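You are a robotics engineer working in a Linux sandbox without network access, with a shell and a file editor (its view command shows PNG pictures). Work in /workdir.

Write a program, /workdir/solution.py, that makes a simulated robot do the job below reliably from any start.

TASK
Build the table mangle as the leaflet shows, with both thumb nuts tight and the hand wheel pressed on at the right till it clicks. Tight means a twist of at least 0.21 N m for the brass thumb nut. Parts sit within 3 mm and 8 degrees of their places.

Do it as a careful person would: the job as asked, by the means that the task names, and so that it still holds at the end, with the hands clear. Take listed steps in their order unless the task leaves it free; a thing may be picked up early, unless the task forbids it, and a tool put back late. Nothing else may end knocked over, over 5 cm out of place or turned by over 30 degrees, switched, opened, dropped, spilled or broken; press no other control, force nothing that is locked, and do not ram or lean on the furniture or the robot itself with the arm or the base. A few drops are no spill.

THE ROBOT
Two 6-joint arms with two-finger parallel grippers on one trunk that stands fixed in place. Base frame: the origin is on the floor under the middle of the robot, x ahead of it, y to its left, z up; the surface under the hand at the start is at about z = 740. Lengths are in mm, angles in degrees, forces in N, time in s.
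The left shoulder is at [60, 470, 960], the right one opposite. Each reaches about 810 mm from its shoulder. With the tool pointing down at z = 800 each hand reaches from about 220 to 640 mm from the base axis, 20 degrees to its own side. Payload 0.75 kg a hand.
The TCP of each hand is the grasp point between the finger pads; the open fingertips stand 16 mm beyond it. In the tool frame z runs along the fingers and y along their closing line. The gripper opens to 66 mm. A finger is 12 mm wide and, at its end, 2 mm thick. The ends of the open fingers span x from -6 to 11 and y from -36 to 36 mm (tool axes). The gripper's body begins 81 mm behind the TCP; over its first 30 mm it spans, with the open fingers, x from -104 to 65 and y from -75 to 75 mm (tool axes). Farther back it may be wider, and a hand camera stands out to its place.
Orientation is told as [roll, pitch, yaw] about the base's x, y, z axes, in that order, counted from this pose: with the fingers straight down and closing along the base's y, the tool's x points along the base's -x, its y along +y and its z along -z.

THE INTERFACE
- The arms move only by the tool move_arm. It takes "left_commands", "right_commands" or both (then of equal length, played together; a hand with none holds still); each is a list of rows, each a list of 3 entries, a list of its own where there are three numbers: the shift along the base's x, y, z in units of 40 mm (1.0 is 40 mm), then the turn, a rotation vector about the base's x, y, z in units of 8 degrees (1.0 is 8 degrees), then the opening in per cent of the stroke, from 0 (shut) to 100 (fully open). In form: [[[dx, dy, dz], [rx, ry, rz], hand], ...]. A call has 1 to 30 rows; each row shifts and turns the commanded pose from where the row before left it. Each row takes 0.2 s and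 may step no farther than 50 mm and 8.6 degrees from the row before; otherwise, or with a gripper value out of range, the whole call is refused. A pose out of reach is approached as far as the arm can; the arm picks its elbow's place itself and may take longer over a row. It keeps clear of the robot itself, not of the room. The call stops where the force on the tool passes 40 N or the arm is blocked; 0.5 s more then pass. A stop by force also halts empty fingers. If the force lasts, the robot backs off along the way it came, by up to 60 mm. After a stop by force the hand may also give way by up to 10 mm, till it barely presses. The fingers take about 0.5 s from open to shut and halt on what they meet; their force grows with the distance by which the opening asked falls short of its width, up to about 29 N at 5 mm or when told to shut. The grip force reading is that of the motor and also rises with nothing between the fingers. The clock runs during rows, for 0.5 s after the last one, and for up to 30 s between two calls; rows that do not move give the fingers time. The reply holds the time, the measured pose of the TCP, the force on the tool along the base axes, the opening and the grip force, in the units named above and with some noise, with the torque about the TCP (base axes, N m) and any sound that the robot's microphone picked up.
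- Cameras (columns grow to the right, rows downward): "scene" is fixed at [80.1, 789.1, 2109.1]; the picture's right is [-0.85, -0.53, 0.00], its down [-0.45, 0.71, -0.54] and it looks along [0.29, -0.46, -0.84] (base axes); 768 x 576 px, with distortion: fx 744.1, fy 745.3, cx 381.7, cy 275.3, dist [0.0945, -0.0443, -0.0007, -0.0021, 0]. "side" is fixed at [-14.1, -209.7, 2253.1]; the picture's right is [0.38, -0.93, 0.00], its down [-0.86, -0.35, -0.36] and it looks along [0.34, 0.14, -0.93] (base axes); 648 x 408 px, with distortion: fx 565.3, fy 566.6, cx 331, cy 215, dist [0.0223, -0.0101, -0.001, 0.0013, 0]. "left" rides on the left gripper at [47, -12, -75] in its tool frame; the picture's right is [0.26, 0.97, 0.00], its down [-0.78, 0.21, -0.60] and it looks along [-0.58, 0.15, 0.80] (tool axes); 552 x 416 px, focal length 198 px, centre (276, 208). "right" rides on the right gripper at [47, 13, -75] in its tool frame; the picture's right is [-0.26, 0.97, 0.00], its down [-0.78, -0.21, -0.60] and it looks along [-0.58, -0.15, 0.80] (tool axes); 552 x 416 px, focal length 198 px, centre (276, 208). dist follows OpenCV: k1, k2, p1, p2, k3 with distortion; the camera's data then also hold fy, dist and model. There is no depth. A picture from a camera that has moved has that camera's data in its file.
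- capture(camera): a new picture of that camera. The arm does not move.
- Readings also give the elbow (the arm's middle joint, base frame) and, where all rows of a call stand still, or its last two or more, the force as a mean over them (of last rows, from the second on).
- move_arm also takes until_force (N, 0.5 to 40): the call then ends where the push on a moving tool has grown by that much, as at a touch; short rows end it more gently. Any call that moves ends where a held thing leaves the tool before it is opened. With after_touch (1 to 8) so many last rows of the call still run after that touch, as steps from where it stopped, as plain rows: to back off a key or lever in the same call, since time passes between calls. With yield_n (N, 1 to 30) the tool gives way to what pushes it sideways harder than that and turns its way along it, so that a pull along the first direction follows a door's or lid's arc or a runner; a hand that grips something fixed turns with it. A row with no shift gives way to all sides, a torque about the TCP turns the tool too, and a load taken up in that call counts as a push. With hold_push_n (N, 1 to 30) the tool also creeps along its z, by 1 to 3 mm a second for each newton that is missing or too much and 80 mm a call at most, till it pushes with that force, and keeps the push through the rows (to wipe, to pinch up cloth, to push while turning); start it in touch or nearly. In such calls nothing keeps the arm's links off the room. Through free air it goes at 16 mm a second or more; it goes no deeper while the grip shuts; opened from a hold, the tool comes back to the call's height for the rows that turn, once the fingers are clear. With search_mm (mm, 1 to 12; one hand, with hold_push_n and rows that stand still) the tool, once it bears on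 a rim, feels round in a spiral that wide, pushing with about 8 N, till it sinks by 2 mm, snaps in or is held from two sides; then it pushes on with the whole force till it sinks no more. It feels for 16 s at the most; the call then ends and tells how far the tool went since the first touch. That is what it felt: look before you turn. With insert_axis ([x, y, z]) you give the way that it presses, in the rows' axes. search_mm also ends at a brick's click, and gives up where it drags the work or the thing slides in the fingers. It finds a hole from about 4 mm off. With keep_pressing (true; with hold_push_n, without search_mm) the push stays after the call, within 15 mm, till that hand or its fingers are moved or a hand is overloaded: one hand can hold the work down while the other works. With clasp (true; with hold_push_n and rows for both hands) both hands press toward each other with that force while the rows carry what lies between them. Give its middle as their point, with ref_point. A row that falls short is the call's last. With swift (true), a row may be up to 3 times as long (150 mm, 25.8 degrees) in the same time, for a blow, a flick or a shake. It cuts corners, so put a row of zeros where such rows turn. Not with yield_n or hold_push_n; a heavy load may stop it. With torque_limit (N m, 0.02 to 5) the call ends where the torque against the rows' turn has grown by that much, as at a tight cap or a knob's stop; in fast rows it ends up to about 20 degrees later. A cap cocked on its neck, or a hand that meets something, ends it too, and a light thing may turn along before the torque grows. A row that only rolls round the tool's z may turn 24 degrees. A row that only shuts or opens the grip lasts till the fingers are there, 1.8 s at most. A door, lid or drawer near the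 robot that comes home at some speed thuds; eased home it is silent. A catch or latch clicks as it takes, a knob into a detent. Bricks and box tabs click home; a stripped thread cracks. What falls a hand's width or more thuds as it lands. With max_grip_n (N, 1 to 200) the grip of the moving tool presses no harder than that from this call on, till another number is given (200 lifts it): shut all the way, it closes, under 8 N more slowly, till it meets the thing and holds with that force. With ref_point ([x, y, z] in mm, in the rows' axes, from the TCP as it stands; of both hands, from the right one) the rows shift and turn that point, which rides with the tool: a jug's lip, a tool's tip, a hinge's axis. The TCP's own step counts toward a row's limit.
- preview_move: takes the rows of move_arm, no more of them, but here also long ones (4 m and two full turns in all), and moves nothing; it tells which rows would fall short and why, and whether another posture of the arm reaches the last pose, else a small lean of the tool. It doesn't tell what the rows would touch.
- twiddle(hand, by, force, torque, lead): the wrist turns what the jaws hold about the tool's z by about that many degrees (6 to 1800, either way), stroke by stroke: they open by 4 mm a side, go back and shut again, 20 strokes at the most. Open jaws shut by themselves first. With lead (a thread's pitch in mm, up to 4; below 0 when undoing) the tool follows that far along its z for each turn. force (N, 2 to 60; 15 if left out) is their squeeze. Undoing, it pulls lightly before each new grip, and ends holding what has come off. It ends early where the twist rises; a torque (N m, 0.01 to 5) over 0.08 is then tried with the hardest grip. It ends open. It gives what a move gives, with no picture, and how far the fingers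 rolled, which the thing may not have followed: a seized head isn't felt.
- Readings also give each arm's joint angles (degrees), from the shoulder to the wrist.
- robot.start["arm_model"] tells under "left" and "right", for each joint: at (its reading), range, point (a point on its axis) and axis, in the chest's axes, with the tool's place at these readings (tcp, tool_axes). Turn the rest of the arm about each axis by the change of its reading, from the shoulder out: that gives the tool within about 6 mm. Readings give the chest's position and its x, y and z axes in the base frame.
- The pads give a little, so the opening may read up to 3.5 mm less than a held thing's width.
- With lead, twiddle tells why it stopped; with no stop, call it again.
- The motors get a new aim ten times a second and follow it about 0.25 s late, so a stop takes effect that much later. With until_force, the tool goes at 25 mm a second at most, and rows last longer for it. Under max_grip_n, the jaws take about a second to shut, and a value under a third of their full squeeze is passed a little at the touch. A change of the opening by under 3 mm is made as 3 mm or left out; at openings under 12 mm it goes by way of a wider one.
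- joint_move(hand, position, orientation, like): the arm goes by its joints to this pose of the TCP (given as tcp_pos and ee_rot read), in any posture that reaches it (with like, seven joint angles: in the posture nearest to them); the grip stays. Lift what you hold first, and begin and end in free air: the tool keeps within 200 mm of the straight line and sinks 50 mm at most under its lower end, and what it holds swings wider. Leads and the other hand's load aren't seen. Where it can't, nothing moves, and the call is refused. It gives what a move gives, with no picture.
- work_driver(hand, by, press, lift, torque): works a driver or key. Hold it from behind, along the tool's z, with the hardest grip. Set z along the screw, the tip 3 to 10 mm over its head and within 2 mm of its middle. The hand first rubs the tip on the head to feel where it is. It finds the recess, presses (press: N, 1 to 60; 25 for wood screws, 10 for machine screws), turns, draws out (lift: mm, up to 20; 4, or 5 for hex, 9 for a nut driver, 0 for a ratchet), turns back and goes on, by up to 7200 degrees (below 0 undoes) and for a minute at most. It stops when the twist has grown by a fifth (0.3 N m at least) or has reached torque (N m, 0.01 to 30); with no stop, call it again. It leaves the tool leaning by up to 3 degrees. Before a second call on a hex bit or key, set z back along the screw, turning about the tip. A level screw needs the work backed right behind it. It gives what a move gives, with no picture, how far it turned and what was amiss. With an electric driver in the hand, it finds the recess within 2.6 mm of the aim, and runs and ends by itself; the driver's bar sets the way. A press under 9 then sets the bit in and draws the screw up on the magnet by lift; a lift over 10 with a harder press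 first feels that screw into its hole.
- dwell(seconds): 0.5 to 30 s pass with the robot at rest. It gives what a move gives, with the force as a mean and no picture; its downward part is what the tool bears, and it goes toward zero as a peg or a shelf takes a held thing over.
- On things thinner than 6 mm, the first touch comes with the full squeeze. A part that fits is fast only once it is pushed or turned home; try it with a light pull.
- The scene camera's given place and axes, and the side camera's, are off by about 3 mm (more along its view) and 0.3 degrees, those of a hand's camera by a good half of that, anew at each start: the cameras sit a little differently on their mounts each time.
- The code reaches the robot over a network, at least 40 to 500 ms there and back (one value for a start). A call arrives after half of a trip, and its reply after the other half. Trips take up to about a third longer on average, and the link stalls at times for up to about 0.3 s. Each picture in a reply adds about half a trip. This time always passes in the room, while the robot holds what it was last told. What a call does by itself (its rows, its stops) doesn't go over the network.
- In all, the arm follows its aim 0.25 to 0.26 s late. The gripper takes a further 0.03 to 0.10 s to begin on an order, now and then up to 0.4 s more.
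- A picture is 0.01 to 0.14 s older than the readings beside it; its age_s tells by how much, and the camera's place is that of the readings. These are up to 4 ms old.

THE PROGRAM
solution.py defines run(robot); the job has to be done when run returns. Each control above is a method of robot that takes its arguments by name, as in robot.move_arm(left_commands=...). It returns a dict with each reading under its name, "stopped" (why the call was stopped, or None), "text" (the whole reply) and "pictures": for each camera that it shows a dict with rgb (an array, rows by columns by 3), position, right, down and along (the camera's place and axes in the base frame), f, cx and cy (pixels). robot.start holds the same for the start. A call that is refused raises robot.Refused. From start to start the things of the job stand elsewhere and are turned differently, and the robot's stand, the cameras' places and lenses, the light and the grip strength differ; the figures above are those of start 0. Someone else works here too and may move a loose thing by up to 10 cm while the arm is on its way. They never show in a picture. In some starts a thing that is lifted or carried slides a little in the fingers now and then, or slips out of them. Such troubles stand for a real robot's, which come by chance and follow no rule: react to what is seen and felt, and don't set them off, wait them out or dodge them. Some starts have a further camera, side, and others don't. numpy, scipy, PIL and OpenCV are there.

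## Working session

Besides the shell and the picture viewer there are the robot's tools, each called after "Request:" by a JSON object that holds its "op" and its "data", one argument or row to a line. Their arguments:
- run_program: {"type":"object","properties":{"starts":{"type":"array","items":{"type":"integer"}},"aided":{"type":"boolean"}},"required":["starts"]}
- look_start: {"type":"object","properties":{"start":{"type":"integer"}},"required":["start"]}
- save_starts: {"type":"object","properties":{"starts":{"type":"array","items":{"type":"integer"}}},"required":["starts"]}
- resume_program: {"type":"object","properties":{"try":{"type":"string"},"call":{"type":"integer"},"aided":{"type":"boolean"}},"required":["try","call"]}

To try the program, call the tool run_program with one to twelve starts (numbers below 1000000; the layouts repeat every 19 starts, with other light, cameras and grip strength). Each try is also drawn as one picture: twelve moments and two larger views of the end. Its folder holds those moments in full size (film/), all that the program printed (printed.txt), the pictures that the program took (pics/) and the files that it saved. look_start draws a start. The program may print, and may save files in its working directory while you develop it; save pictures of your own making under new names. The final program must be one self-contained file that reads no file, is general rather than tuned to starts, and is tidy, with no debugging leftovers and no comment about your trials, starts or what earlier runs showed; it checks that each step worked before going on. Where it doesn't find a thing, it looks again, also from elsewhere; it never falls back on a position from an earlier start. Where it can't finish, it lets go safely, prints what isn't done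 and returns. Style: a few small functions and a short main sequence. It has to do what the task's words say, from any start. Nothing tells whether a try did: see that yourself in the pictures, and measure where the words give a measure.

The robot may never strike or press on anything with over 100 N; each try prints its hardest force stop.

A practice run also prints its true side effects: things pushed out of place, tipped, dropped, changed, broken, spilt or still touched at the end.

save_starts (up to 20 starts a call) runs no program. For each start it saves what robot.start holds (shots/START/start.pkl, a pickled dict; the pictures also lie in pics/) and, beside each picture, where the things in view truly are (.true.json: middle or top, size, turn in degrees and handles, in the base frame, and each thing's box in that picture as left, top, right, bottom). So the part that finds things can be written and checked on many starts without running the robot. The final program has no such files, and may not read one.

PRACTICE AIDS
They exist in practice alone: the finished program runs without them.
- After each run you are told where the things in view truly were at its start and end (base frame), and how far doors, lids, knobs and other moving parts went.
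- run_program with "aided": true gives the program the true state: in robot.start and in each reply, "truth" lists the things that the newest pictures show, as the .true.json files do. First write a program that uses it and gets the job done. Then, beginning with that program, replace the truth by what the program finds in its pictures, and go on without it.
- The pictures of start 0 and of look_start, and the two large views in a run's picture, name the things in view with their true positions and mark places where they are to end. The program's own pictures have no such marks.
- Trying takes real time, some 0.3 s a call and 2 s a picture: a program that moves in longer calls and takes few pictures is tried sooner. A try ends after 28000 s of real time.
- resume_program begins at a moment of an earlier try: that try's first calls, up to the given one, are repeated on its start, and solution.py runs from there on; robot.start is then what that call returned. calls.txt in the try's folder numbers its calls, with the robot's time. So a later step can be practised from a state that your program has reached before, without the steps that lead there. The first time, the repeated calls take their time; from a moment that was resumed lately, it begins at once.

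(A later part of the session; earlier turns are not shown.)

Request:
{"op": "run_program", "data": {
  "starts": [198,199,200,201,202,203,204,205,206,207,208,209]
}}

```text
start 198: the program ran to its end; ended at 2054 s after 1267 calls; force stops 0; side effects: none; picture: runs/088_start198/film.png
truly, at the start (base frame, mm): drip pan middle [433.0, -221.0, 752.0], turned -102.0 degrees; wooden bearing middle [464.0, 304.0, 753.0], turned -99.0 degrees; pressure block middle [474.0, 86.0, 754.0], turned -73.0 degrees; rubber buffer middle [360.0, -33.0, 752.0], turned -60.0 degrees; wooden bearing middle [410.0, 84.0, 753.0], turned -70.0 degrees; pressure block middle [448.0, -4.0, 754.0], turned -101.0 degrees; rubber buffer middle [549.0, -61.0, 752.0], turned -103.0 degrees; grey roller middle [672.0, 455.0, 768.0], turned -163.0 degrees; cream roller middle [587.0, 444.0, 768.0], turned 17.0 degrees; top bar middle [481.0, 458.0, 753.0], turned -94.0 degrees; feed board middle [389.0, 467.0, 746.0], turned -88.0 degrees; brass thumb nut middle [606.0, -125.0, 748.0], turned -55.0 degrees; brass thumb nut middle [510.0, -163.0, 748.0], turned -86.0 degrees; hand wheel middle [620.0, -290.0, 757.0], turned -113.0 degrees
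truly, at the end (base frame, mm): drip pan middle [589.0, 101.0, 764.0], turned 90.0 degrees; wooden bearing middle [590.0, 196.0, 803.0], turned -90.0 degrees; pressure block middle [590.0, 195.0, 876.0], turned -90.0 degrees; rubber buffer middle [590.0, 195.0, 894.0], turned 29.0 degrees; wooden bearing middle [590.0, 5.0, 803.0], turned -90.0 degrees; pressure block middle [590.0, 5.0, 876.0], turned -90.0 degrees; rubber buffer middle [590.0, 5.0, 894.0], turned -113.0 degrees; grey roller middle [590.0, 87.0, 810.0], turned 0.0 degrees; cream roller middle [590.0, 101.0, 850.0], turned 0.0 degrees; top bar middle [590.0, 100.0, 920.0], turned 90.0 degrees; feed board middle [538.0, 101.0, 814.0], turned 90.0 degrees; brass thumb nut middle [571.0, 195.0, 924.0], turned -7.0 degrees; brass thumb nut middle [610.0, 5.0, 924.0], turned -41.0 degrees; hand wheel middle [591.0, -39.0, 810.0], turned -180.0 degrees
the feed board has shifted in the fingers

start 199: the program ran to its end; ended at 2001 s after 1339 calls; force stops 0; side effects: none; picture: runs/088_start199/film.png
truly, at the start (base frame, mm): drip pan middle [406.0, -242.0, 752.0], turned -71.0 degrees; wooden bearing middle [403.0, 238.0, 753.0], turned -113.0 degrees; pressure block middle [461.0, 62.0, 754.0], turned -89.0 degrees; rubber buffer middle [457.0, -19.0, 752.0], turned -68.0 degrees; wooden bearing middle [431.0, 159.0, 753.0], turned -75.0 degrees; pressure block middle [517.0, -56.0, 754.0], turned -103.0 degrees; rubber buffer middle [411.0, 12.0, 752.0], turned -67.0 degrees; grey roller middle [680.0, 407.0, 768.0], turned -161.0 degrees; cream roller middle [595.0, 393.0, 768.0], turned 19.0 degrees; top bar middle [473.0, 403.0, 753.0], turned -93.0 degrees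; feed board middle [375.0, 394.0, 746.0], turned -94.0 degrees; brass thumb nut middle [532.0, -196.0, 748.0], turned -61.0 degrees; brass thumb nut middle [573.0, -267.0, 748.0], turned -119.0 degrees; hand wheel middle [673.0, -282.0, 757.0], turned -102.0 degrees
truly, at the end (base frame, mm): drip pan middle [589.0, 100.0, 764.0], turned 90.0 degrees; wooden bearing middle [590.0, 196.0, 803.0], turned -90.0 degrees; pressure block middle [590.0, 195.0, 876.0], turned -90.0 degrees; rubber buffer middle [590.0, 5.0, 894.0], turned -115.0 degrees; wooden bearing middle [590.0, 6.0, 803.0], turned -90.0 degrees; pressure block middle [590.0, 5.0, 876.0], turned -90.0 degrees; rubber buffer middle [590.0, 195.0, 894.0], turned -44.0 degrees; grey roller middle [591.0, 87.0, 810.0], turned 0.0 degrees; cream roller middle [590.0, 101.0, 850.0], turned 0.0 degrees; top bar middle [591.0, 99.0, 920.0], turned -90.0 degrees; feed board middle [538.0, 99.0, 814.0], turned -90.0 degrees; brass thumb nut middle [570.0, 195.0, 924.0], turned 4.0 degrees; brass thumb nut middle [609.0, 5.0, 924.0], turned -57.0 degrees; hand wheel middle [591.0, -39.0, 810.0], turned -180.0 degrees
the buffer has shifted in the fingers
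no free way for the right arm

start 200: the program ran to its end; ended at 1994 s after 1257 calls; force stops 0; side effects: none; picture: runs/088_start200/film.png
truly, at the start (base frame, mm): drip pan middle [423.0, -290.0, 752.0], turned -78.0 degrees; wooden bearing middle [384.0, 225.0, 753.0], turned -99.0 degrees; pressure block middle [470.0, 19.0, 754.0], turned -100.0 degrees; rubber buffer middle [521.0, -55.0, 752.0], turned -118.0 degrees; wooden bearing middle [456.0, 261.0, 753.0], turned -63.0 degrees; pressure block middle [389.0, 3.0, 754.0], turned -102.0 degrees; rubber buffer middle [456.0, -120.0, 752.0], turned -74.0 degrees; grey roller middle [649.0, 373.0, 768.0], turned 177.0 degrees; cream roller middle [565.0, 391.0, 768.0], turned -3.0 degrees; top bar middle [472.0, 424.0, 753.0], turned -95.0 degrees; feed board middle [378.0, 383.0, 746.0], turned -91.0 degrees; brass thumb nut middle [428.0, -169.0, 748.0], turned -87.0 degrees; brass thumb nut middle [507.0, -146.0, 748.0], turned -82.0 degrees; hand wheel middle [610.0, -235.0, 757.0], turned -126.0 degrees
truly, at the end (base frame, mm): drip pan middle [589.0, 99.0, 764.0], turned -90.0 degrees; wooden bearing middle [590.0, 5.0, 803.0], turned -90.0 degrees; pressure block middle [590.0, 195.0, 876.0], turned -90.0 degrees; rubber buffer middle [591.0, 195.0, 894.0], turned -88.0 degrees; wooden bearing middle [590.0, 196.0, 803.0], turned -90.0 degrees; pressure block middle [590.0, 5.0, 876.0], turned -90.0 degrees; rubber buffer middle [591.0, 5.0, 894.0], turned -146.0 degrees; grey roller middle [590.0, 87.0, 810.0], turned 0.0 degrees; cream roller middle [590.0, 101.0, 850.0], turned 0.0 degrees; top bar middle [590.0, 100.0, 920.0], turned -90.0 degrees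; feed board middle [537.0, 99.0, 814.0], turned 90.0 degrees; brass thumb nut middle [609.0, 5.0, 924.0], turned -82.0 degrees; brass thumb nut middle [570.0, 195.0, 924.0], turned 5.0 degrees; hand wheel middle [591.0, -39.0, 810.0], turned -180.0 degrees
the right arm was stopped in row 4 (right hand): the held thing left the tool; the commanded pose is now the measured one
the drip pan slipped out of the fingers
the thumb nut lies otherwise than was thought

start 201: the program ran to its end; ended at 2400 s after 1249 calls; force stops 0; side effects: none; picture: runs/088_start201/film.png
truly, at the start (base frame, mm): drip pan middle [436.0, -240.0, 752.0], turned -79.0 degrees; wooden bearing middle [451.0, 207.0, 753.0], turned -89.0 degrees; pressure block middle [460.0, 93.0, 754.0], turned -53.0 degrees; rubber buffer middle [358.0, -106.0, 752.0], turned -119.0 degrees; wooden bearing middle [394.0, 177.0, 753.0], turned -124.0 degrees; pressure block middle [376.0, 95.0, 754.0], turned -86.0 degrees; rubber buffer middle [502.0, -94.0, 752.0], turned -78.0 degrees; grey roller middle [698.0, 359.0, 768.0], turned 159.0 degrees; cream roller middle [624.0, 402.0, 768.0], turned -21.0 degrees; top bar middle [478.0, 461.0, 753.0], turned -81.0 degrees; feed board middle [373.0, 460.0, 746.0], turned -96.0 degrees; brass thumb nut middle [544.0, -177.0, 748.0], turned -118.0 degrees; brass thumb nut middle [633.0, -308.0, 748.0], turned -99.0 degrees; hand wheel middle [637.0, -211.0, 757.0], turned -83.0 degrees
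truly, at the end (base frame, mm): drip pan middle [589.0, 99.0, 764.0], turned -90.0 degrees; wooden bearing middle [590.0, 196.0, 803.0], turned -90.0 degrees; pressure block middle [590.0, 5.0, 876.0], turned -90.0 degrees; rubber buffer middle [591.0, 6.0, 893.0], turned -173.0 degrees; wooden bearing middle [590.0, 5.0, 803.0], turned -90.0 degrees; pressure block middle [590.0, 195.0, 876.0], turned 90.0 degrees; rubber buffer middle [590.0, 195.0, 893.0], turned -33.0 degrees; grey roller middle [591.0, 87.0, 810.0], turned 0.0 degrees; cream roller middle [589.0, 101.0, 850.0], turned 0.0 degrees; top bar middle [591.0, 100.0, 920.0], turned -90.0 degrees; feed board middle [539.0, 99.0, 814.0], turned -90.0 degrees; brass thumb nut middle [570.0, 195.0, 924.0], turned 13.0 degrees; brass thumb nut middle [609.0, 5.0, 924.0], turned -116.0 degrees; hand wheel middle [591.0, -39.0, 810.0], turned -180.0 degrees
the pressure block was not where it had been

start 202: the program ran to its end; ended at 2136 s after 1337 calls; force stops 0; side effects: none; picture: runs/088_start202/film.png
truly, at the start (base frame, mm): drip pan middle [417.0, -242.0, 752.0], turned -66.0 degrees; wooden bearing middle [462.0, 223.0, 753.0], turned -94.0 degrees; pressure block middle [395.0, 102.0, 754.0], turned -76.0 degrees; rubber buffer middle [393.0, -29.0, 752.0], turned -75.0 degrees; wooden bearing middle [455.0, 130.0, 753.0], turned -99.0 degrees; pressure block middle [449.0, 44.0, 754.0], turned -96.0 degrees; rubber buffer middle [457.0, -117.0, 752.0], turned -69.0 degrees; grey roller middle [710.0, 393.0, 768.0], turned 146.0 degrees; cream roller middle [647.0, 452.0, 768.0], turned -34.0 degrees; top bar middle [496.0, 404.0, 753.0], turned -108.0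 degrees; feed board middle [375.0, 391.0, 746.0], turned -96.0 degrees; brass thumb nut middle [560.0, -215.0, 748.0], turned -123.0 degrees; brass thumb nut middle [530.0, -332.0, 748.0], turned -91.0 degrees; hand wheel middle [657.0, -188.0, 757.0], turned -86.0 degrees
truly, at the end (base frame, mm): drip pan middle [589.0, 99.0, 764.0], turned -90.0 degrees; wooden bearing middle [590.0, 196.0, 803.0], turned -90.0 degrees; pressure block middle [590.0, 195.0, 876.0], turned -90.0 degrees; rubber buffer middle [590.0, 196.0, 894.0], turned -4.0 degrees; wooden bearing middle [590.0, 6.0, 803.0], turned -90.0 degrees; pressure block middle [590.0, 5.0, 876.0], turned -90.0 degrees; rubber buffer middle [589.0, 5.0, 894.0], turned 127.0 degrees; grey roller middle [591.0, 87.0, 810.0], turned 0.0 degrees; cream roller middle [590.0, 101.0, 850.0], turned 0.0 degrees; top bar middle [589.0, 100.0, 920.0], turned 90.0 degrees; feed board middle [538.0, 99.0, 814.0], turned -90.0 degrees; brass thumb nut middle [571.0, 195.0, 924.0], turned -49.0 degrees; brass thumb nut middle [610.0, 5.0, 924.0], turned -83.0 degrees; hand wheel middle [591.0, -39.0, 810.0], turned -180.0 degrees
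the buffer has shifted in the fingers

start 203: the program ran to its end; ended at 2324 s after 1233 calls; force stops 0; side effects: none; picture: runs/088_start203/film.png
truly, at the start (base frame, mm): drip pan middle [427.0, -207.0, 752.0], turned -94.0 degrees; wooden bearing middle [431.0, 210.0, 753.0], turned -112.0 degrees; pressure block middle [465.0, 139.0, 754.0], turned -107.0 degrees; rubber buffer middle [444.0, -33.0, 752.0], turned -121.0 degrees; wooden bearing middle [372.0, 196.0, 753.0], turned -86.0 degrees; pressure block middle [429.0, 46.0, 754.0], turned -92.0 degrees; rubber buffer middle [495.0, -97.0, 752.0], turned -121.0 degrees; grey roller middle [679.0, 392.0, 768.0], turned -168.0 degrees; cream roller middle [593.0, 388.0, 768.0], turned 12.0 degrees; top bar middle [493.0, 388.0, 753.0], turned -91.0 degrees; feed board middle [405.0, 443.0, 746.0], turned -83.0 degrees; brass thumb nut middle [503.0, -179.0, 748.0], turned -63.0 degrees; brass thumb nut middle [600.0, -296.0, 748.0], turned -99.0 degrees; hand wheel middle [623.0, -152.0, 757.0], turned -56.0 degrees
truly, at the end (base frame, mm): drip pan middle [591.0, 99.0, 764.0], turned -90.0 degrees; wooden bearing middle [590.0, 196.0, 803.0], turned -90.0 degrees; pressure block middle [590.0, 195.0, 876.0], turned -90.0 degrees; rubber buffer middle [590.0, 195.0, 894.0], turned -50.0 degrees; wooden bearing middle [590.0, 5.0, 803.0], turned -90.0 degrees; pressure block middle [590.0, 5.0, 876.0], turned -90.0 degrees; rubber buffer middle [589.0, 6.0, 894.0], turned 176.0 degrees; grey roller middle [590.0, 87.0, 810.0], turned 0.0 degrees; cream roller middle [589.0, 101.0, 850.0], turned 0.0 degrees; top bar middle [590.0, 100.0, 920.0], turned -90.0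 degrees; feed board middle [537.0, 99.0, 814.0], turned 90.0 degrees; brass thumb nut middle [570.0, 195.0, 924.0], turned 51.0 degrees; brass thumb nut middle [609.0, 5.0, 924.0], turned -129.0 degrees; hand wheel middle [591.0, -39.0, 810.0], turned -180.0 degrees
the buffer was not where it had been
the thumb nut lies otherwise than was thought

start 204: the program ran to its end; ended at 2536 s after 1427 calls; force stops 0; side effects: none; picture: runs/088_start204/film.png
truly, at the start (base frame, mm): drip pan middle [435.0, -274.0, 752.0], turned -82.0 degrees; wooden bearing middle [378.0, 265.0, 753.0], turned -115.0 degrees; pressure block middle [375.0, 80.0, 754.0], turned -64.0 degrees; rubber buffer middle [377.0, 29.0, 752.0], turned -62.0 degrees; wooden bearing middle [450.0, 195.0, 753.0], turned -61.0 degrees; pressure block middle [434.0, 85.0, 754.0], turned -81.0 degrees; rubber buffer middle [578.0, -101.0, 752.0], turned -56.0 degrees; grey roller middle [759.0, 393.0, 768.0], turned 170.0 degrees; cream roller middle [678.0, 422.0, 768.0], turned -10.0 degrees; top bar middle [535.0, 453.0, 753.0], turned -74.0 degrees; feed board middle [406.0, 472.0, 746.0], turned -86.0 degrees; brass thumb nut middle [516.0, -100.0, 748.0], turned -112.0 degrees; brass thumb nut middle [512.0, -204.0, 748.0], turned -85.0 degrees; hand wheel middle [618.0, -285.0, 757.0], turned -85.0 degrees
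truly, at the end (base frame, mm): drip pan middle [590.0, 99.0, 764.0], turned -91.0 degrees; wooden bearing middle [590.0, 196.0, 804.0], turned -90.0 degrees; pressure block middle [590.0, 5.0, 875.0], turned -90.0 degrees; rubber buffer middle [590.0, 195.0, 894.0], turned 31.0 degrees; wooden bearing middle [590.0, 5.0, 803.0], turned -90.0 degrees; pressure block middle [590.0, 195.0, 876.0], turned -90.0 degrees; rubber buffer middle [590.0, 6.0, 893.0], turned -60.0 degrees; grey roller middle [591.0, 87.0, 810.0], turned 0.0 degrees; cream roller middle [589.0, 101.0, 849.0], turned 0.0 degrees; top bar middle [591.0, 99.0, 920.0], turned -90.0 degrees; feed board middle [539.0, 99.0, 814.0], turned 90.0 degrees; brass thumb nut middle [570.0, 195.0, 924.0], turned -154.0 degrees; brass thumb nut middle [609.0, 5.0, 924.0], turned -126.0 degrees; hand wheel middle [591.0, -39.0, 809.0], turned -180.0 degrees
the drip pan was not where it had been

start 205: the program ran to its end; ended at 2602 s after 1541 calls; force stops 0; side effects: none; picture: runs/088_start205/film.png
truly, at the start (base frame, mm): drip pan middle [441.0, -281.0, 752.0], turned -91.0 degrees; wooden bearing middle [436.0, 258.0, 753.0], turned -52.0 degrees; pressure block middle [427.0, 69.0, 754.0], turned -103.0 degrees; rubber buffer middle [459.0, -102.0, 752.0], turned -95.0 degrees; wooden bearing middle [525.0, 191.0, 753.0], turned -79.0 degrees; pressure block middle [521.0, 107.0, 754.0], turned -63.0 degrees; rubber buffer middle [412.0, -63.0, 752.0], turned -97.0 degrees; grey roller middle [740.0, 360.0, 768.0], turned 150.0 degrees; cream roller middle [673.0, 414.0, 768.0], turned -30.0 degrees; top bar middle [535.0, 432.0, 753.0], turned -94.0 degrees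; feed board middle [425.0, 422.0, 746.0], turned -86.0 degrees; brass thumb nut middle [574.0, -213.0, 748.0], turned -80.0 degrees; brass thumb nut middle [509.0, -148.0, 748.0], turned -73.0 degrees; hand wheel middle [700.0, -268.0, 757.0], turned -126.0 degrees
truly, at the end (base frame, mm): drip pan middle [639.0, 99.0, 764.0], turned -89.0 degrees; wooden bearing middle [640.0, 196.0, 803.0], turned -90.0 degrees; pressure block middle [640.0, 5.0, 876.0], turned -90.0 degrees; rubber buffer middle [639.0, 5.0, 894.0], turned -166.0 degrees; wooden bearing middle [640.0, 5.0, 803.0], turned -90.0 degrees; pressure block middle [640.0, 195.0, 876.0], turned -90.0 degrees; rubber buffer middle [640.0, 195.0, 893.0], turned -24.0 degrees; grey roller middle [640.0, 87.0, 810.0], turned 0.0 degrees; cream roller middle [641.0, 101.0, 850.0], turned 0.0 degrees; top bar middle [639.0, 100.0, 920.0], turned -90.0 degrees; feed board middle [587.0, 99.0, 814.0], turned -90.0 degrees; brass thumb nut middle [659.0, 5.0, 924.0], turned -69.0 degrees; brass thumb nut middle [620.0, 195.0, 924.0], turned -34.0 degrees; hand wheel middle [641.0, -39.0, 810.0], turned -180.0 degrees

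start 206: the program ran to its end; ended at 2766 s after 1409 calls; force stops 0; side effects: none; picture: runs/088_start206/film.png
truly, at the start (base frame, mm): drip pan middle [397.0, -221.0, 752.0], turned -72.0 degrees; wooden bearing middle [545.0, 310.0, 753.0], turned -90.0 degrees; pressure block middle [470.0, 29.0, 754.0], turned -123.0 degrees; rubber buffer middle [358.0, -19.0, 752.0], turned -86.0 degrees; wooden bearing middle [474.0, 110.0, 753.0], turned -98.0 degrees; pressure block middle [409.0, 48.0, 754.0], turned -90.0 degrees; rubber buffer middle [560.0, -69.0, 752.0], turned -59.0 degrees; grey roller middle [756.0, 435.0, 768.0], turned -163.0 degrees; cream roller middle [671.0, 424.0, 768.0], turned 17.0 degrees; top bar middle [469.0, 373.0, 753.0], turned -90.0 degrees; feed board middle [395.0, 442.0, 746.0], turned -88.0 degrees; brass thumb nut middle [491.0, -143.0, 748.0], turned -62.0 degrees; brass thumb nut middle [598.0, -301.0, 748.0], turned -94.0 degrees; hand wheel middle [604.0, -207.0, 757.0], turned -113.0 degrees
truly, at the end (base frame, mm): drip pan middle [590.0, 100.0, 764.0], turned -90.0 degrees; wooden bearing middle [590.0, 196.0, 803.0], turned -90.0 degrees; pressure block middle [590.0, 4.0, 876.0], turned 90.0 degrees; rubber buffer middle [589.0, 195.0, 894.0], turned 7.0 degrees; wooden bearing middle [590.0, 5.0, 803.0], turned -90.0 degrees; pressure block middle [590.0, 195.0, 876.0], turned -90.0 degrees; rubber buffer middle [589.0, 5.0, 894.0], turned -68.0 degrees; grey roller middle [590.0, 87.0, 810.0], turned 0.0 degrees; cream roller middle [590.0, 101.0, 850.0], turned 0.0 degrees; top bar middle [591.0, 100.0, 920.0], turned -90.0 degrees; feed board middle [538.0, 99.0,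 814.0], turned 90.0 degrees; brass thumb nut middle [570.0, 195.0, 924.0], turned 47.0 degrees; brass thumb nut middle [609.0, 5.0, 924.0], turned -27.0 degrees; hand wheel middle [591.0, -39.0, 810.0], turned -180.0 degrees
the drip pan was not where it had been
the drip pan was not where it had been
the drip pan was not where it had been
the drip pan was not where it had been
the bearing was not where it had been

start 207: the program ran to its end; ended at 1949 s after 1170 calls; force stops 0; side effects: none; picture: runs/088_start207/film.png
truly, at the start (base frame, mm): drip pan middle [398.0, -228.0, 752.0], turned -72.0 degrees; wooden bearing middle [369.0, 244.0, 753.0], turned -91.0 degrees; pressure block middle [427.0, 75.0, 754.0], turned -62.0 degrees; rubber buffer middle [390.0, -30.0, 752.0], turned -116.0 degrees; wooden bearing middle [363.0, 43.0, 753.0], turned -114.0 degrees; pressure block middle [471.0, 19.0, 754.0], turned -99.0 degrees; rubber buffer middle [529.0, -117.0, 752.0], turned -121.0 degrees; grey roller middle [676.0, 410.0, 768.0], turned -168.0 degrees; cream roller middle [590.0, 406.0, 768.0], turned 12.0 degrees; top bar middle [463.0, 403.0, 753.0], turned -92.0 degrees; feed board middle [386.0, 423.0, 746.0], turned -86.0 degrees; brass thumb nut middle [628.0, -160.0, 748.0], turned -109.0 degrees; brass thumb nut middle [515.0, -319.0, 748.0], turned -92.0 degrees; hand wheel middle [606.0, -259.0, 757.0], turned -81.0 degrees
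truly, at the end (base frame, mm): drip pan middle [589.0, 99.0, 764.0], turned -90.0 degrees; wooden bearing middle [590.0, 196.0, 803.0], turned -90.0 degrees; pressure block middle [590.0, 195.0, 876.0], turned -90.0 degrees; rubber buffer middle [590.0, 196.0, 893.0], turned -82.0 degrees; wooden bearing middle [590.0, 6.0, 803.0], turned -90.0 degrees; pressure block middle [590.0, 5.0, 876.0], turned -90.0 degrees; rubber buffer middle [591.0, 4.0, 893.0], turned 170.0 degrees; grey roller middle [591.0, 87.0, 810.0], turned 0.0 degrees; cream roller middle [589.0, 101.0, 850.0], turned 0.0 degrees; top bar middle [590.0, 100.0, 920.0], turned -90.0 degrees; feed board middle [537.0, 99.0, 814.0], turned 90.0 degrees; brass thumb nut middle [570.0, 195.0, 924.0], turned 47.0 degrees; brass thumb nut middle [609.0, 5.0, 924.0], turned -40.0 degrees; hand wheel middle [591.0, -39.0, 810.0], turned -180.0 degrees

start 208: the program ran to its end; ended at 2116 s after 1284 calls; force stops 0; side effects: none; picture: runs/088_start208/film.png
truly, at the start (base frame, mm): drip pan middle [408.0, -223.0, 752.0], turned -82.0 degrees; wooden bearing middle [424.0, 240.0, 753.0], turned -126.0 degrees; pressure block middle [384.0, 91.0, 754.0], turned -63.0 degrees; rubber buffer middle [445.0, 48.0, 752.0], turned -88.0 degrees; wooden bearing middle [531.0, 284.0, 753.0], turned -126.0 degrees; pressure block middle [390.0, -10.0, 754.0], turned -99.0 degrees; rubber buffer middle [534.0, -67.0, 752.0], turned -82.0 degrees; grey roller middle [719.0, 390.0, 768.0], turned 172.0 degrees; cream roller middle [637.0, 415.0, 768.0], turned -8.0 degrees; top bar middle [509.0, 468.0, 753.0], turned -76.0 degrees; feed board middle [372.0, 436.0, 746.0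], turned -91.0 degrees; brass thumb nut middle [549.0, -126.0, 748.0], turned -79.0 degrees; brass thumb nut middle [625.0, -323.0, 748.0], turned -84.0 degrees; hand wheel middle [610.0, -229.0, 757.0], turned -87.0 degrees
truly, at the end (base frame, mm): drip pan middle [589.0, 99.0, 764.0], turned -90.0 degrees; wooden bearing middle [590.0, 5.0, 803.0], turned -90.0 degrees; pressure block middle [590.0, 195.0, 876.0], turned -90.0 degrees; rubber buffer middle [589.0, 196.0, 894.0], turned -13.0 degrees; wooden bearing middle [590.0, 196.0, 803.0], turned -90.0 degrees; pressure block middle [590.0, 5.0, 876.0], turned -90.0 degrees; rubber buffer middle [589.0, 6.0, 894.0], turned -107.0 degrees; grey roller middle [590.0, 87.0, 810.0], turned 1.0 degrees; cream roller middle [591.0, 101.0, 850.0], turned 0.0 degrees; top bar middle [590.0, 101.0, 920.0], turned -90.0 degrees; feed board middle [538.0, 99.0, 814.0], turned -90.0 degrees; brass thumb nut middle [570.0, 195.0, 924.0], turned -107.0 degrees; brass thumb nut middle [609.0, 5.0, 924.0], turned -14.0 degrees; hand wheel middle [591.0, -39.0, 810.0], turned -179.0 degrees
the left arm cannot go that way
the thumb nut was not where it had been
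the thumb nut lies otherwise than was thought
the left arm was stopped in row 4 (left hand): the held thing left the tool; the commanded pose is now the measured one
the feed board slipped out of the fingers

start 209: the program ran to its end; ended at 2190 s after 1360 calls; force stops 0; side effects: none; picture: runs/088_start209/film.png
truly, at the start (base frame, mm): drip pan middle [410.0, -278.0, 752.0], turned -63.0 degrees; wooden bearing middle [466.0, 154.0, 753.0], turned -93.0 degrees; pressure block middle [441.0, 81.0, 754.0], turned -85.0 degrees; rubber buffer middle [371.0, -65.0, 752.0], turned -70.0 degrees; wooden bearing middle [387.0, 205.0, 753.0], turned -94.0 degrees; pressure block middle [516.0, -77.0, 754.0], turned -74.0 degrees; rubber buffer middle [448.0, 4.0, 752.0], turned -72.0 degrees; grey roller middle [734.0, 416.0, 768.0], turned 153.0 degrees; cream roller middle [665.0, 467.0, 768.0], turned -27.0 degrees; top bar middle [518.0, 349.0, 753.0], turned -110.0 degrees; feed board middle [396.0, 445.0, 746.0], turned -82.0 degrees; brass thumb nut middle [638.0, -91.0, 748.0], turned -86.0 degrees; brass thumb nut middle [575.0, -332.0, 748.0], turned -111.0 degrees; hand wheel middle [596.0, -219.0, 757.0], turned -101.0 degrees
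truly, at the end (base frame, mm): drip pan middle [589.0, 99.0, 764.0], turned -90.0 degrees; wooden bearing middle [590.0, 5.0, 803.0], turned -90.0 degrees; pressure block middle [590.0, 195.0, 876.0], turned -90.0 degrees; rubber buffer middle [590.0, 6.0, 894.0], turned -151.0 degrees; wooden bearing middle [590.0, 196.0, 803.0], turned -90.0 degrees; pressure block middle [590.0, 5.0, 876.0], turned -90.0 degrees; rubber buffer middle [590.0, 195.0, 894.0], turned 22.0 degrees; grey roller middle [591.0, 87.0, 810.0], turned 0.0 degrees; cream roller middle [590.0, 100.0, 850.0], turned 0.0 degrees; top bar middle [591.0, 101.0, 920.0], turned 90.0 degrees; feed board middle [538.0, 99.0, 814.0], turned 90.0 degrees; brass thumb nut middle [570.0, 195.0, 924.0], turned 68.0 degrees; brass thumb nut middle [609.0, 5.0, 924.0], turned -58.0 degrees; hand wheel middle [591.0, -39.0, 810.0], turned -180.0 degrees
the right arm was stopped (right hand): the held thing left the tool; the commanded pose is now the measured one
the thumb nut slipped out of the fingers
```

View /workdir/runs/088_start206/film.png

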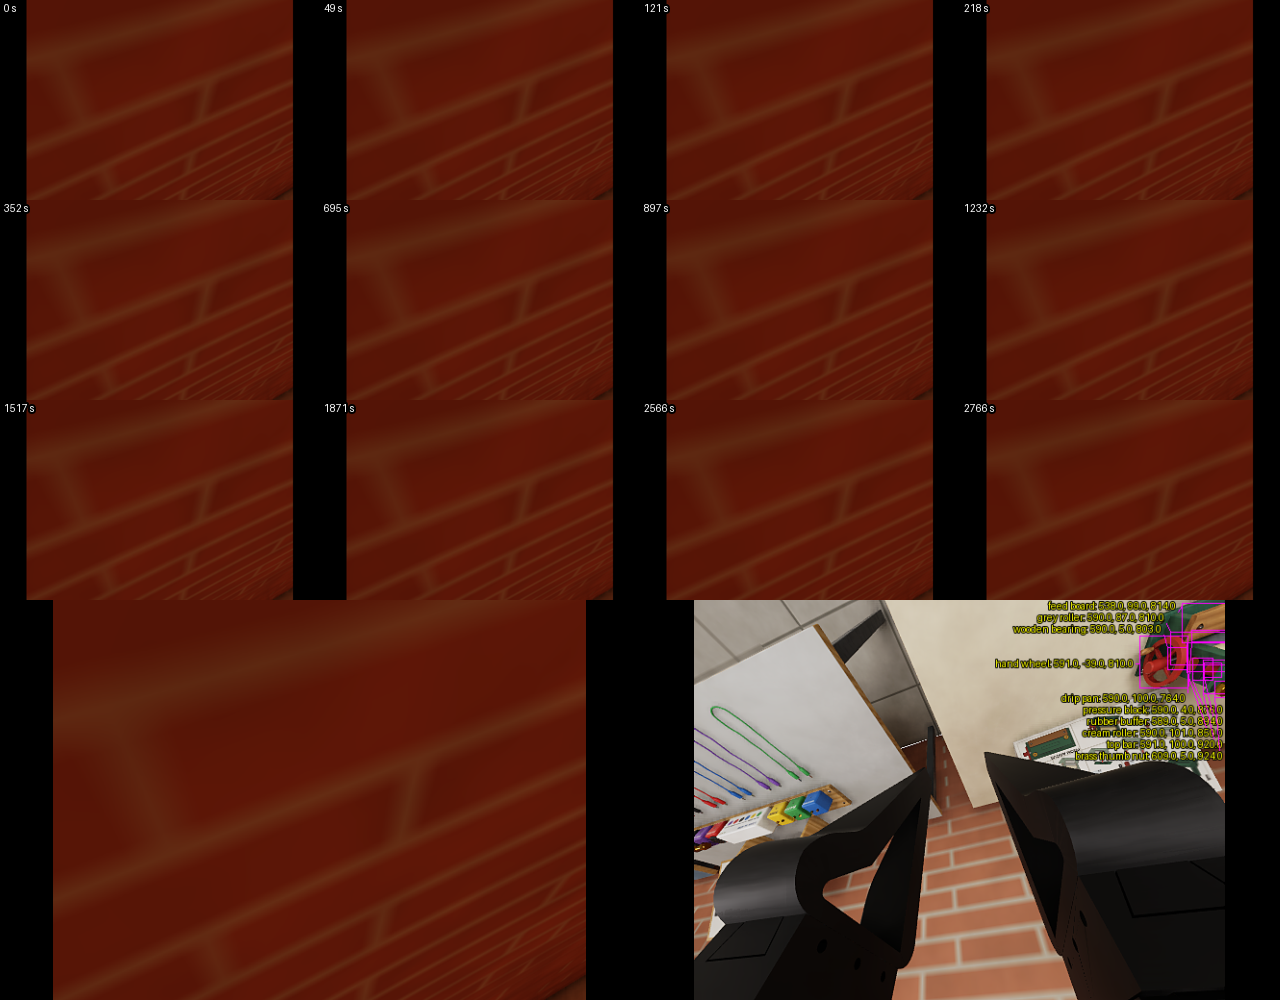

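```bash
cd /workdir && ls runs/088_start206 runs/088_start206/pics | head -40; head -120 runs/088_start206/calls.txt | cut -c1-150; for d in runs/088_*; do echo $d; cat $d/printed.txt | cut -c1-140; done; grep -n "was not where it had been" -B25 -A6 src/*.py | cut -c1-190
```

```text
runs/088_start206:
calls.txt
film
film.png
pics
printed.txt
solution.py

runs/088_start206/pics:
000_left.json
000_left.png
000_right.json
000_right.png
000_scene.json
000_scene.png
000_side.json
000_side.png
005_left.json
005_left.png
009_left.json
009_left.png
013_left.json
013_left.png
017_left.json
017_left.png
023_left.json
023_left.png
031_left.json
031_left.png
035_left.json
035_left.png
039_left.json
039_left.png
045_left.json
045_left.png
051_right.json
051_right.png
056_right.json
056_right.png
060_right.json
1 5.2 s joint_move
2 6.8 s joint_move
3 8.4 s joint_move
4 8.8 s capture
5 11.8 s joint_move
6 13.7 s joint_move
7 14.1 s capture
8 17.3 s joint_move
9 19.4 s joint_move
10 19.8 s capture
11 23.6 s joint_move
12 25.7 s joint_move
13 26.1 s capture
14 28.6 s joint_move
15 30.3 s joint_move
16 31.9 s joint_move
17 33.1 s joint_move
18 33.5 s capture
19 36.5 s joint_move
20 38.6 s joint_move
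21 40.8 s joint_move
22 42.9 s joint_move
23 44.3 s joint_move
24 44.7 s capture
25 47.5 s joint_move
26 49.2 s joint_move
27 49.6 s capture
28 53.1 s joint_move
29 55.1 s joint_move
30 55.5 s capture
31 58.4 s joint_move
32 60.0 s joint_move
33 61.6 s joint_move
34 62.9 s joint_move
35 63.2 s capture
36 67.0 s joint_move
37 68.6 s joint_move
38 70.4 s joint_move
39 72.0 s joint_move
40 72.3 s capture
41 75.9 s joint_move
42 77.9 s joint_move
43 78.3 s capture
44 81.8 s joint_move
45 83.8 s joint_move
46 84.2 s capture
47 87.4 s move_arm
48 90.3 s move_arm
49 92.2 s joint_move
50 94.1 s joint_move
51 95.3 s joint_move
52 95.7 s capture
53 98.5 s joint_move
54 100.5 s joint_move
55 102.5 s joint_move
56 104.5 s joint_move
57 106.5 s joint_move
58 108.5 s joint_move
59 109.8 s joint_move
60 110.2 s capture
61 113.7 s joint_move
62 115.4 s joint_move
63 115.8 s capture
64 121.2 s move_arm
65 124.9 s move_arm
66 125.3 s capture
67 129.8 s move_arm
68 131.9 s joint_move
69 132.3 s capture
70 135.9 s joint_move
71 137.8 s joint_move
72 139.8 s joint_move
73 140.2 s capture
74 144.0 s joint_move
75 146.1 s joint_move
76 148.2 s joint_move
77 148.6 s capture
78 151.1 s joint_move
79 151.4 s capture
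80 153.8 s joint_move
81 156.0 s joint_move
82 157.5 s joint_move
83 159.0 s joint_move
84 159.4 s capture
85 161.4 s dwell
86 161.9 s capture
87 164.0 s joint_move
88 164.4 s capture
89 196.1 s joint_move
90 197.8 s move_arm
91 200.0 s joint_move
92 202.0 s joint_move
93 203.4 s joint_move
94 205.1 s joint_move
95 206.8 s joint_move
96 208.1 s move_arm
97 208.4 s capture
98 210.2 s move_arm
99 212.1 s move_arm
100 212.5 s capture
101 213.9 s move_arm
102 215.4 s move_arm
103 215.8 s capture
104 217.8 s move_arm
105 218.2 s capture
106 222.4 s joint_move
107 224.3 s joint_move
108 226.2 s joint_move
109 228.2 s joint_move
110 229.6 s joint_move
111 231.3 s joint_move
112 232.9 s joint_move
113 234.6 s joint_move
114 235.0 s capture
115 237.1 s dwell
116 237.5 s capture
117 239.6 s move_arm
118 241.3 s move_arm
119 242.4 s move_arm
120 243.9 s move_arm
runs/088_start198
the feed board has shifted in the fingers
runs/088_start199
the buffer has shifted in the fingers
no free way for the right arm
runs/088_start200
the right arm was stopped in row 4 (right hand): the held thing left the tool; the commanded pose is now the measured one
the drip pan slipped out of the fingers
the thumb nut lies otherwise than was thought
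runs/088_start201
the pressure block was not where it had been
runs/088_start202
the buffer has shifted in the fingers
runs/088_start203
the buffer was not where it had been
the thumb nut lies otherwise than was thought
runs/088_start204
the drip pan was not where it had been
runs/088_start205
runs/088_start206
the drip pan was not where it had been
the drip pan was not where it had been
the drip pan was not where it had been
the drip pan was not where it had been
the bearing was not where it had been
runs/088_start207
runs/088_start208
the left arm cannot go that way
the thumb nut was not where it had been
the thumb nut lies otherwise than was thought
the left arm was stopped in row 4 (left hand): the held thing left the tool; the commanded pose is now the measured one
the feed board slipped out of the fingers
runs/088_start209
the right arm was stopped (right hand): the held thing left the tool; the commanded pose is now the measured one
the thumb nut slipped out of the fingers
src/k_hand.py-1-# ---------------------------------------------------------------- taking and placing
src/k_hand.py-2-
src/k_hand.py-3-# How far a part may be off, in the tool's axes: as the pads shut on it, while it stays put, and when it slides.
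src/k_hand.py-4-PINCHED, HELD = np.array([0.25, 0.7, 0.25, 1, 0.3, 1]), np.array([0.15, 0.2, 0.15, 0.4, 0.3, 0.4])
src/k_hand.py-5-SLIPPED = np.array([3, 0.4, 3, 1, 7, 1])
src/k_hand.py-6-# The same in the base's axes: as the other hand offers it, and as it is held before the frame.
src/k_hand.py-7-OFFERED, LENGTHWISE = np.array([2.5, 2.5, 2.5, 1.2, 1.2, 1.2]), np.array([1.5, 4, 1.5, 0.8, 0.8, 0.8])
src/k_hand.py-8-PADS = shift(PAD, 0, 6)
src/k_hand.py-9-
src/k_hand.py-10-
src/k_hand.py-11-def sight_loose(cell, arm, part, first):
src/k_hand.py-12-    """Corrects the pose of a part that is about to be taken; returns how it has moved."""
src/k_hand.py-13-    view, giver, before = cell.look(arm), cell.holder(part), part.pose
src/k_hand.py-14-    screens, pivot = cell.screens(arm, part), shift(*part.middle())
src/k_hand.py-15-    if not first:
src/k_hand.py-16-        fit = Fit(part, [view], screens, (OFFERED if giver else LYING) / 2, pivot)
src/k_hand.py-17-    elif giver:
src/k_hand.py-18-        fit = best_fit(part, [view], screens, OFFERED, pivot)
src/k_hand.py-19-    else:
src/k_hand.py-20-        fit = fit_lying(part, part.pose, [view], screens, ROUGHLY_LYING)
src/k_hand.py-21-    NOTE('loose', part, view, fit)
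src/k_hand.py-22-    if fit.score < (0.45 if first else 0.25) * part.clearness or norm(fit.body.middle() - part.middle()) > 8:
src/k_hand.py-23-        if not giver:
src/k_hand.py-24-            part.lose()
src/k_hand.py:25:        raise Trouble(f'the {part.name} was not where it had been')
src/k_hand.py-26-    part.pose = fit.pose
src/k_hand.py-27-    return part.pose @ inv(before)
src/k_hand.py-28-
src/k_hand.py-29-
src/k_hand.py-30-def retrace(part, view, screens):
src/k_hand.py-31-    part.tracing = Body(trace(view, part, screens), part.in_tool)
```

```bash
cd /workdir && cat src/m_job.py | cut -c1-170; cat src/j_find.py | cut -c1-170
```

```text
# ---------------------------------------------------------------- the job

Step = collections.namedtuple('Step', 'name side ways seat')


def steps():
    """The leaflet's steps, with ways and seats in the frame's axes."""
    sides, wheel = (-1, 1), shift(0, -123.5, 69.4) @ turn(X, 90)
    return [Step('drip pan', 0, pan_ways(), shift(z=10.5)),
            *[Step('bearing', s, slide_ways(s, 49.5, (0, 20, 40, 55, 65, 75, 90)), shift(0, 95 * s, 49.5)) for s in sides],
            Step('grey roller', 0, roller_ways(69.5, 86), shift(z=69.5)),
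            Step('cream roller', 0, roller_ways(109.7, 182), shift(z=109.7)),
            *[Step('pressure block', s, slide_ways(s, 122, (0, 10, 20)), shift(0, 95 * s, 122)) for s in sides],
            *[Step('buffer', s, buffer_ways(shift(0, 95 * s, 122)), shift(0, 95 * s, 141.5)) for s in sides],
            Step('top bar', 0, bar_ways(), shift(z=166.3)),
            *[Step('thumb nut', s, nut_ways(s), shift(-19.5 * s, 95 * s, 181.3)) for s in sides],
            Step('feed board', 0, board_ways(), shift(-52, 0, 68)),
            Step('hand wheel', 0, wheel_ways(wheel), wheel)]


def pick_part(cell, step):
    """The loose part for the step; of two, the one that lies more to the step's side."""
    loose = [part for part in cell.parts if part.name == step.name and not part.seated]
    return max(loose, key=lambda part: -np.inf if part.pose is None else step.side * part.pose[1, 3])


def carry_out(cell, step):
    part, seat = pick_part(cell, step), cell.frame.pose @ step.seat
    ways = [(cost, cell.frame.pose @ np.array(way)) for cost, way in step.ways]
    (fasten if part.shape is NUT else mount)(cell, part, ways, seat)


def clear_hands(cell):
    """Lays down what a hand still holds and takes both arms away from the table; each gets two tries."""
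    put_down(cell)
    for arm in 2 * list(cell.arms.values()):
        try:
            cell.park(arm)
        except Trouble as trouble:
            print(trouble)


def run(robot):
    cell, to_do = Cell(robot), steps()
    try:
        cell.find_frame()
        find_parts(cell)
        while to_do:
            carry_out(cell, to_do[0])
            to_do.pop(0)
    except Trouble as trouble:
        print(f'{trouble}; not done:', ', '.join(step.name for step in to_do))
    clear_hands(cell)
# ---------------------------------------------------------------- finding the parts

ROUGHLY_LYING, LYING = np.array([5, 5, 1.5, 0.4, 0.4, 8]), np.array([2.5, 2.5, 1.5, 0.4, 0.4, 4])


def fit_lying(part, pose, views, others, doubt):
    """Fits a part that lies on the table, also turned in the ways that look much alike."""
    body = Body(part.shape, pose)
    fit = best_fit(body, views, others, doubt, shift(*body.middle()))
    if len(part.look_alikes) > 1:
        bodies = [Body(part.shape, fit.pose @ T) for T in part.look_alikes]
        body = max(bodies, key=lambda body: sum(evidence(body, view, others) for view in views))
        fit = Fit(body, views, others, ROUGHLY_LYING, shift(*body.middle()), (3, 3, 2, 2))
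    return fit


def depths(points, bodies):
    """How deep each point lies within the bodies."""
    return -np.min([body.shape.gap(carry(inv(body.pose), points), 0) for body in bodies], axis=0)


def overlaps(body, others):
    """Whether the body takes up the place of others; a large one may lie partly on top of them."""
    large, twins = body.shape.radius > 40, [other for other in others if other.shape is body.shape]
    deep = depths(carry(shift(z=2.5 * large) @ body.pose, body.shape.skin(5)), others)
    return (((deep > 0).mean() > 0.25 if large else deep.max() > 3)
            or any(norm(twin.middle() - body.middle()) < 18 for twin in twins))


def views_of(body, views, others):
    """The views that show most of the body."""
    return [view for view in views if view.shows(carry(body.pose, body.shape.skin(10)), others).mean() > 0.6]


def search(cell, part, views, rest, places):
    """Fits of the part, lying so, at those of the places where the views show its colour best; with merits, best first."""
    strayed, fits = part.last_seen is not None, []
    others = cell.things() + [Body(LEAFLET_ZONE, cell.frame.pose @ shift(90 * strayed))]
    found = [(colour, pose, view) for view in views for colour, pose in spot(view, part.shape, rest, places, others)]
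    found.sort(key=lambda item: -item[0])
    yaws = (0, 90, 180, 270) if rest[2, 2] < 0.99 else (0, 90) if part.shape in (BEARING, BLOCK) else (0,)
    for colour, pose, view in found[:6]:
        if colour > found[0][0] - 0.25 and all(norm(pose[:3, 3] - fit.pose[:3, 3]) > 6 for _, fit in fits):
            near = [view] + [other for other in views_of(Body(part.shape, pose), views, others) if other is not view]
            for yaw in yaws:
                fit = fit_lying(part, pose @ inv(rest) @ turn(Z, yaw) @ rest, near, cell.things(), ROUGHLY_LYING)
                fits.append(((fit.score + 0.3 * colour) / part.clearness, fit))
    may_jut_out = strayed and part.shape.radius > 40
    taken = cell.things() + ([] if may_jut_out else [Body(OFF_TABLE, cell.table.pose)])
    fits = sorted([(merit, fit) for merit, fit in fits if not overlaps(fit.body, taken)], key=lambda pair: -pair[0])
    NOTE('search', part, fits)
    return fits


def search_beside(cell, roller, views):
    """Fits of a roller on either side of the other one, with merits; their rest holds them side by side."""
    others = cell.things()
    bodies = [Body(roller.shape, other.pose @ shift(x)) for other in others if other.shape in ROLLERS for x in (-84.4, 84.4)]
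    fits = [fit_lying(roller, body.pose, views_of(body, views, others), others, ROUGHLY_LYING) for body in bodies]
    NOTE('beside', [round(fit.score, 2) for fit in fits])
    return [(fit.score + 0.25, fit) for fit in fits]


def table_places(cell, part):
    step = max(3, part.shape.radius / 14)
    x, y = np.meshgrid(np.arange(-254, 310, step), np.arange(-640, 640, step))
    return np.dstack([x, y, 0 * x]) + cell.table.pose[:3, 3]


def landing_places(cell, part):
    """Places on the table, and on the flat things that lie on it."""
    places = table_places(cell, part)
    covered = depths(places.reshape(-1, 3) + [0, 0, 6], cell.things()).reshape(places.shape[:2]) > 0
    return places + np.multiply.outer(covered, [0, 0, 11])


def arm_for(cell, y):
    """The arm that is nearer to y, with the other one out of its way."""
    arm = cell.arms['left' if y > 30 else 'right']
    cell.park(cell.other(arm))
    return arm


def rest_under(a, b):
    """The pose of the rest that holds both rollers."""
    axis, middle = a.pose[:3, 1], (a.pose + b.pose)[:3, 3] / 2
    return shift(*middle) @ inv(a.rests[0]) @ turn(Z, np.degrees(np.arctan2(-axis[0], axis[1])))


def find_parts(cell):
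    """Takes stock of the table; looks again from elsewhere for what is missing."""
    views, rollers = [], [part for part in cell.parts if part.shape in ROLLERS]
    for tour in ((-250, -50, 150, 400), (480, 280, 0, -170), (-320, -100, 100, 340)):
        views += [cell.overview(arm_for(cell, y), y) for y in tour]
        for part in [part for part in cell.parts if part.pose is None]:
            fits = search(cell, part, views, part.rests[0], table_places(cell, part))
            fits += search_beside(cell, part, views) if part in rollers else []
            merit, fit = max(fits, key=lambda pair: pair[0], default=(0, None))
            if merit > 0.68:
                part.pose = shift(z=(cell.table.pose @ part.rests[0] - fit.pose)[2, 3]) @ fit.pose
            if all(roller.pose is not None for roller in rollers):
                cell.rest.pose = cell.rest_home = rest_under(*rollers)
        if all(part.pose is not None for part in cell.parts):
            cell.unseen = [Body(LEAFLET_ZONE, cell.frame.pose)]
            return
    raise Trouble('not found: ' + ', '.join(part.name for part in cell.parts if part.pose is None))


def fit_propped(cell, body, views):
    """Fits a part that lies about where the body does, but may be raised and tilted by things under it."""
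    size = np.ptp(body.shape.corners, axis=0)
    doubt = np.r_[7, 7, 7, np.degrees(np.arctan2(15, np.sqrt(size @ size - size ** 2)))]
    for scale, lift in ((1, 5), (0.6, 0), (0.3, 0)):
        body = Body(body.shape, shift(z=lift) @ body.pose)
        fit = best_fit(body, views, cell.things(), scale * doubt, body.pose @ shift(*body.shape.corners.mean(0)), (5, 3, 2, 2))
        body = fit.body
    return fit


def inspect(cell, part, guess):
    """Looks from near by at where the guess lies; returns the best fit of the part there, lying in any way, if there is one."""
    arm, points = arm_for(cell, guess.middle()[1]), carry(guess.pose, part.shape.skin(10))
    views = [cell.go_look(arm, points, part.shape.radius + np.array([110, 190]), steepest=a, flattest=b)
             for a, b in ((85, 55), (45, 25))]

    def merit(fit):
        return sum(evidence(fit.body, view, cell.things()) for view in views) + 0.04 * fit.expected * (fit.pose[2, 2] > 0.9)

    places = landing_places(cell, part)
    places = places[None, norm((places - guess.middle())[..., :2], axis=2) < 15 + part.shape.radius]
    found = [[fit for _, fit in search(cell, part, views, rest, places)] for rest in part.rests]
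    if not (flat := [max(fits, key=merit) for fits in found if fits]):
        return []
    best, propped = max(flat, key=merit), max((fit_propped(cell, fit.body, views) for fit in flat), key=merit)
    NOTE('flat', part, views[1], best)
    NOTE('propped', part, views[1], propped)
    NOTE('merits', [round(merit(f)) for f in flat], round(merit(propped)), best.expected, best.body.middle(), propped.body.middle())
    lead = 0.08 if (propped.body.middle() - best.body.middle())[2] > 3.5 else 0.15
    if merit(propped) > merit(best) + lead * best.expected and not overlaps(propped.body, cell.things()):
        best = propped
    best.pose[2, 3] += max(cell.table.pose[2, 3] - carry(best.pose, part.shape.points)[:, 2].min(), 0)
    return [best] if best.expected > 100 else []


def find_again(cell, part):
    """Looks for a part that has gone, first around where it was last seen; a doubtful find counts once nothing better turns up."""
    views, tried, finds = [], [], []
    for offset in (0, -90, 90, -200, 200, -400, 400, 40, -40):
        y = int(np.clip(part.last_seen[1] + offset, -330, 480))
        views.append(cell.overview(arm_for(cell, y), y))
        rests, places = part.rests[:1 if len(views) < 2 else None], landing_places(cell, part)
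        found = [pair for rest in rests for pair in search(cell, part, views[-2:], rest, places)]
        tried = [(place, count) for place, count in tried if count > len(views) - 5]
        enough = max(0.68 - 0.025 * len(views), 0.5) * part.clearness
        for merit, fit in sorted(found, key=lambda pair: -pair[0]):
            if (merit > max(0.7 - 0.07 * len(views), 0.45) and all(find.score < enough for find in finds)
                    and all(norm(fit.body.middle() - place) > 20 for place, _ in tried)):
                tried.append((fit.body.middle(), len(views)))
                with contextlib.suppress(NoWay):
                    finds += inspect(cell, part, fit.body)
        if any(find.score >= enough for find in finds):
            part.pose = max(finds, key=lambda find: find.score).pose
            return
    raise Trouble(f'the {part.name} was not found')
```

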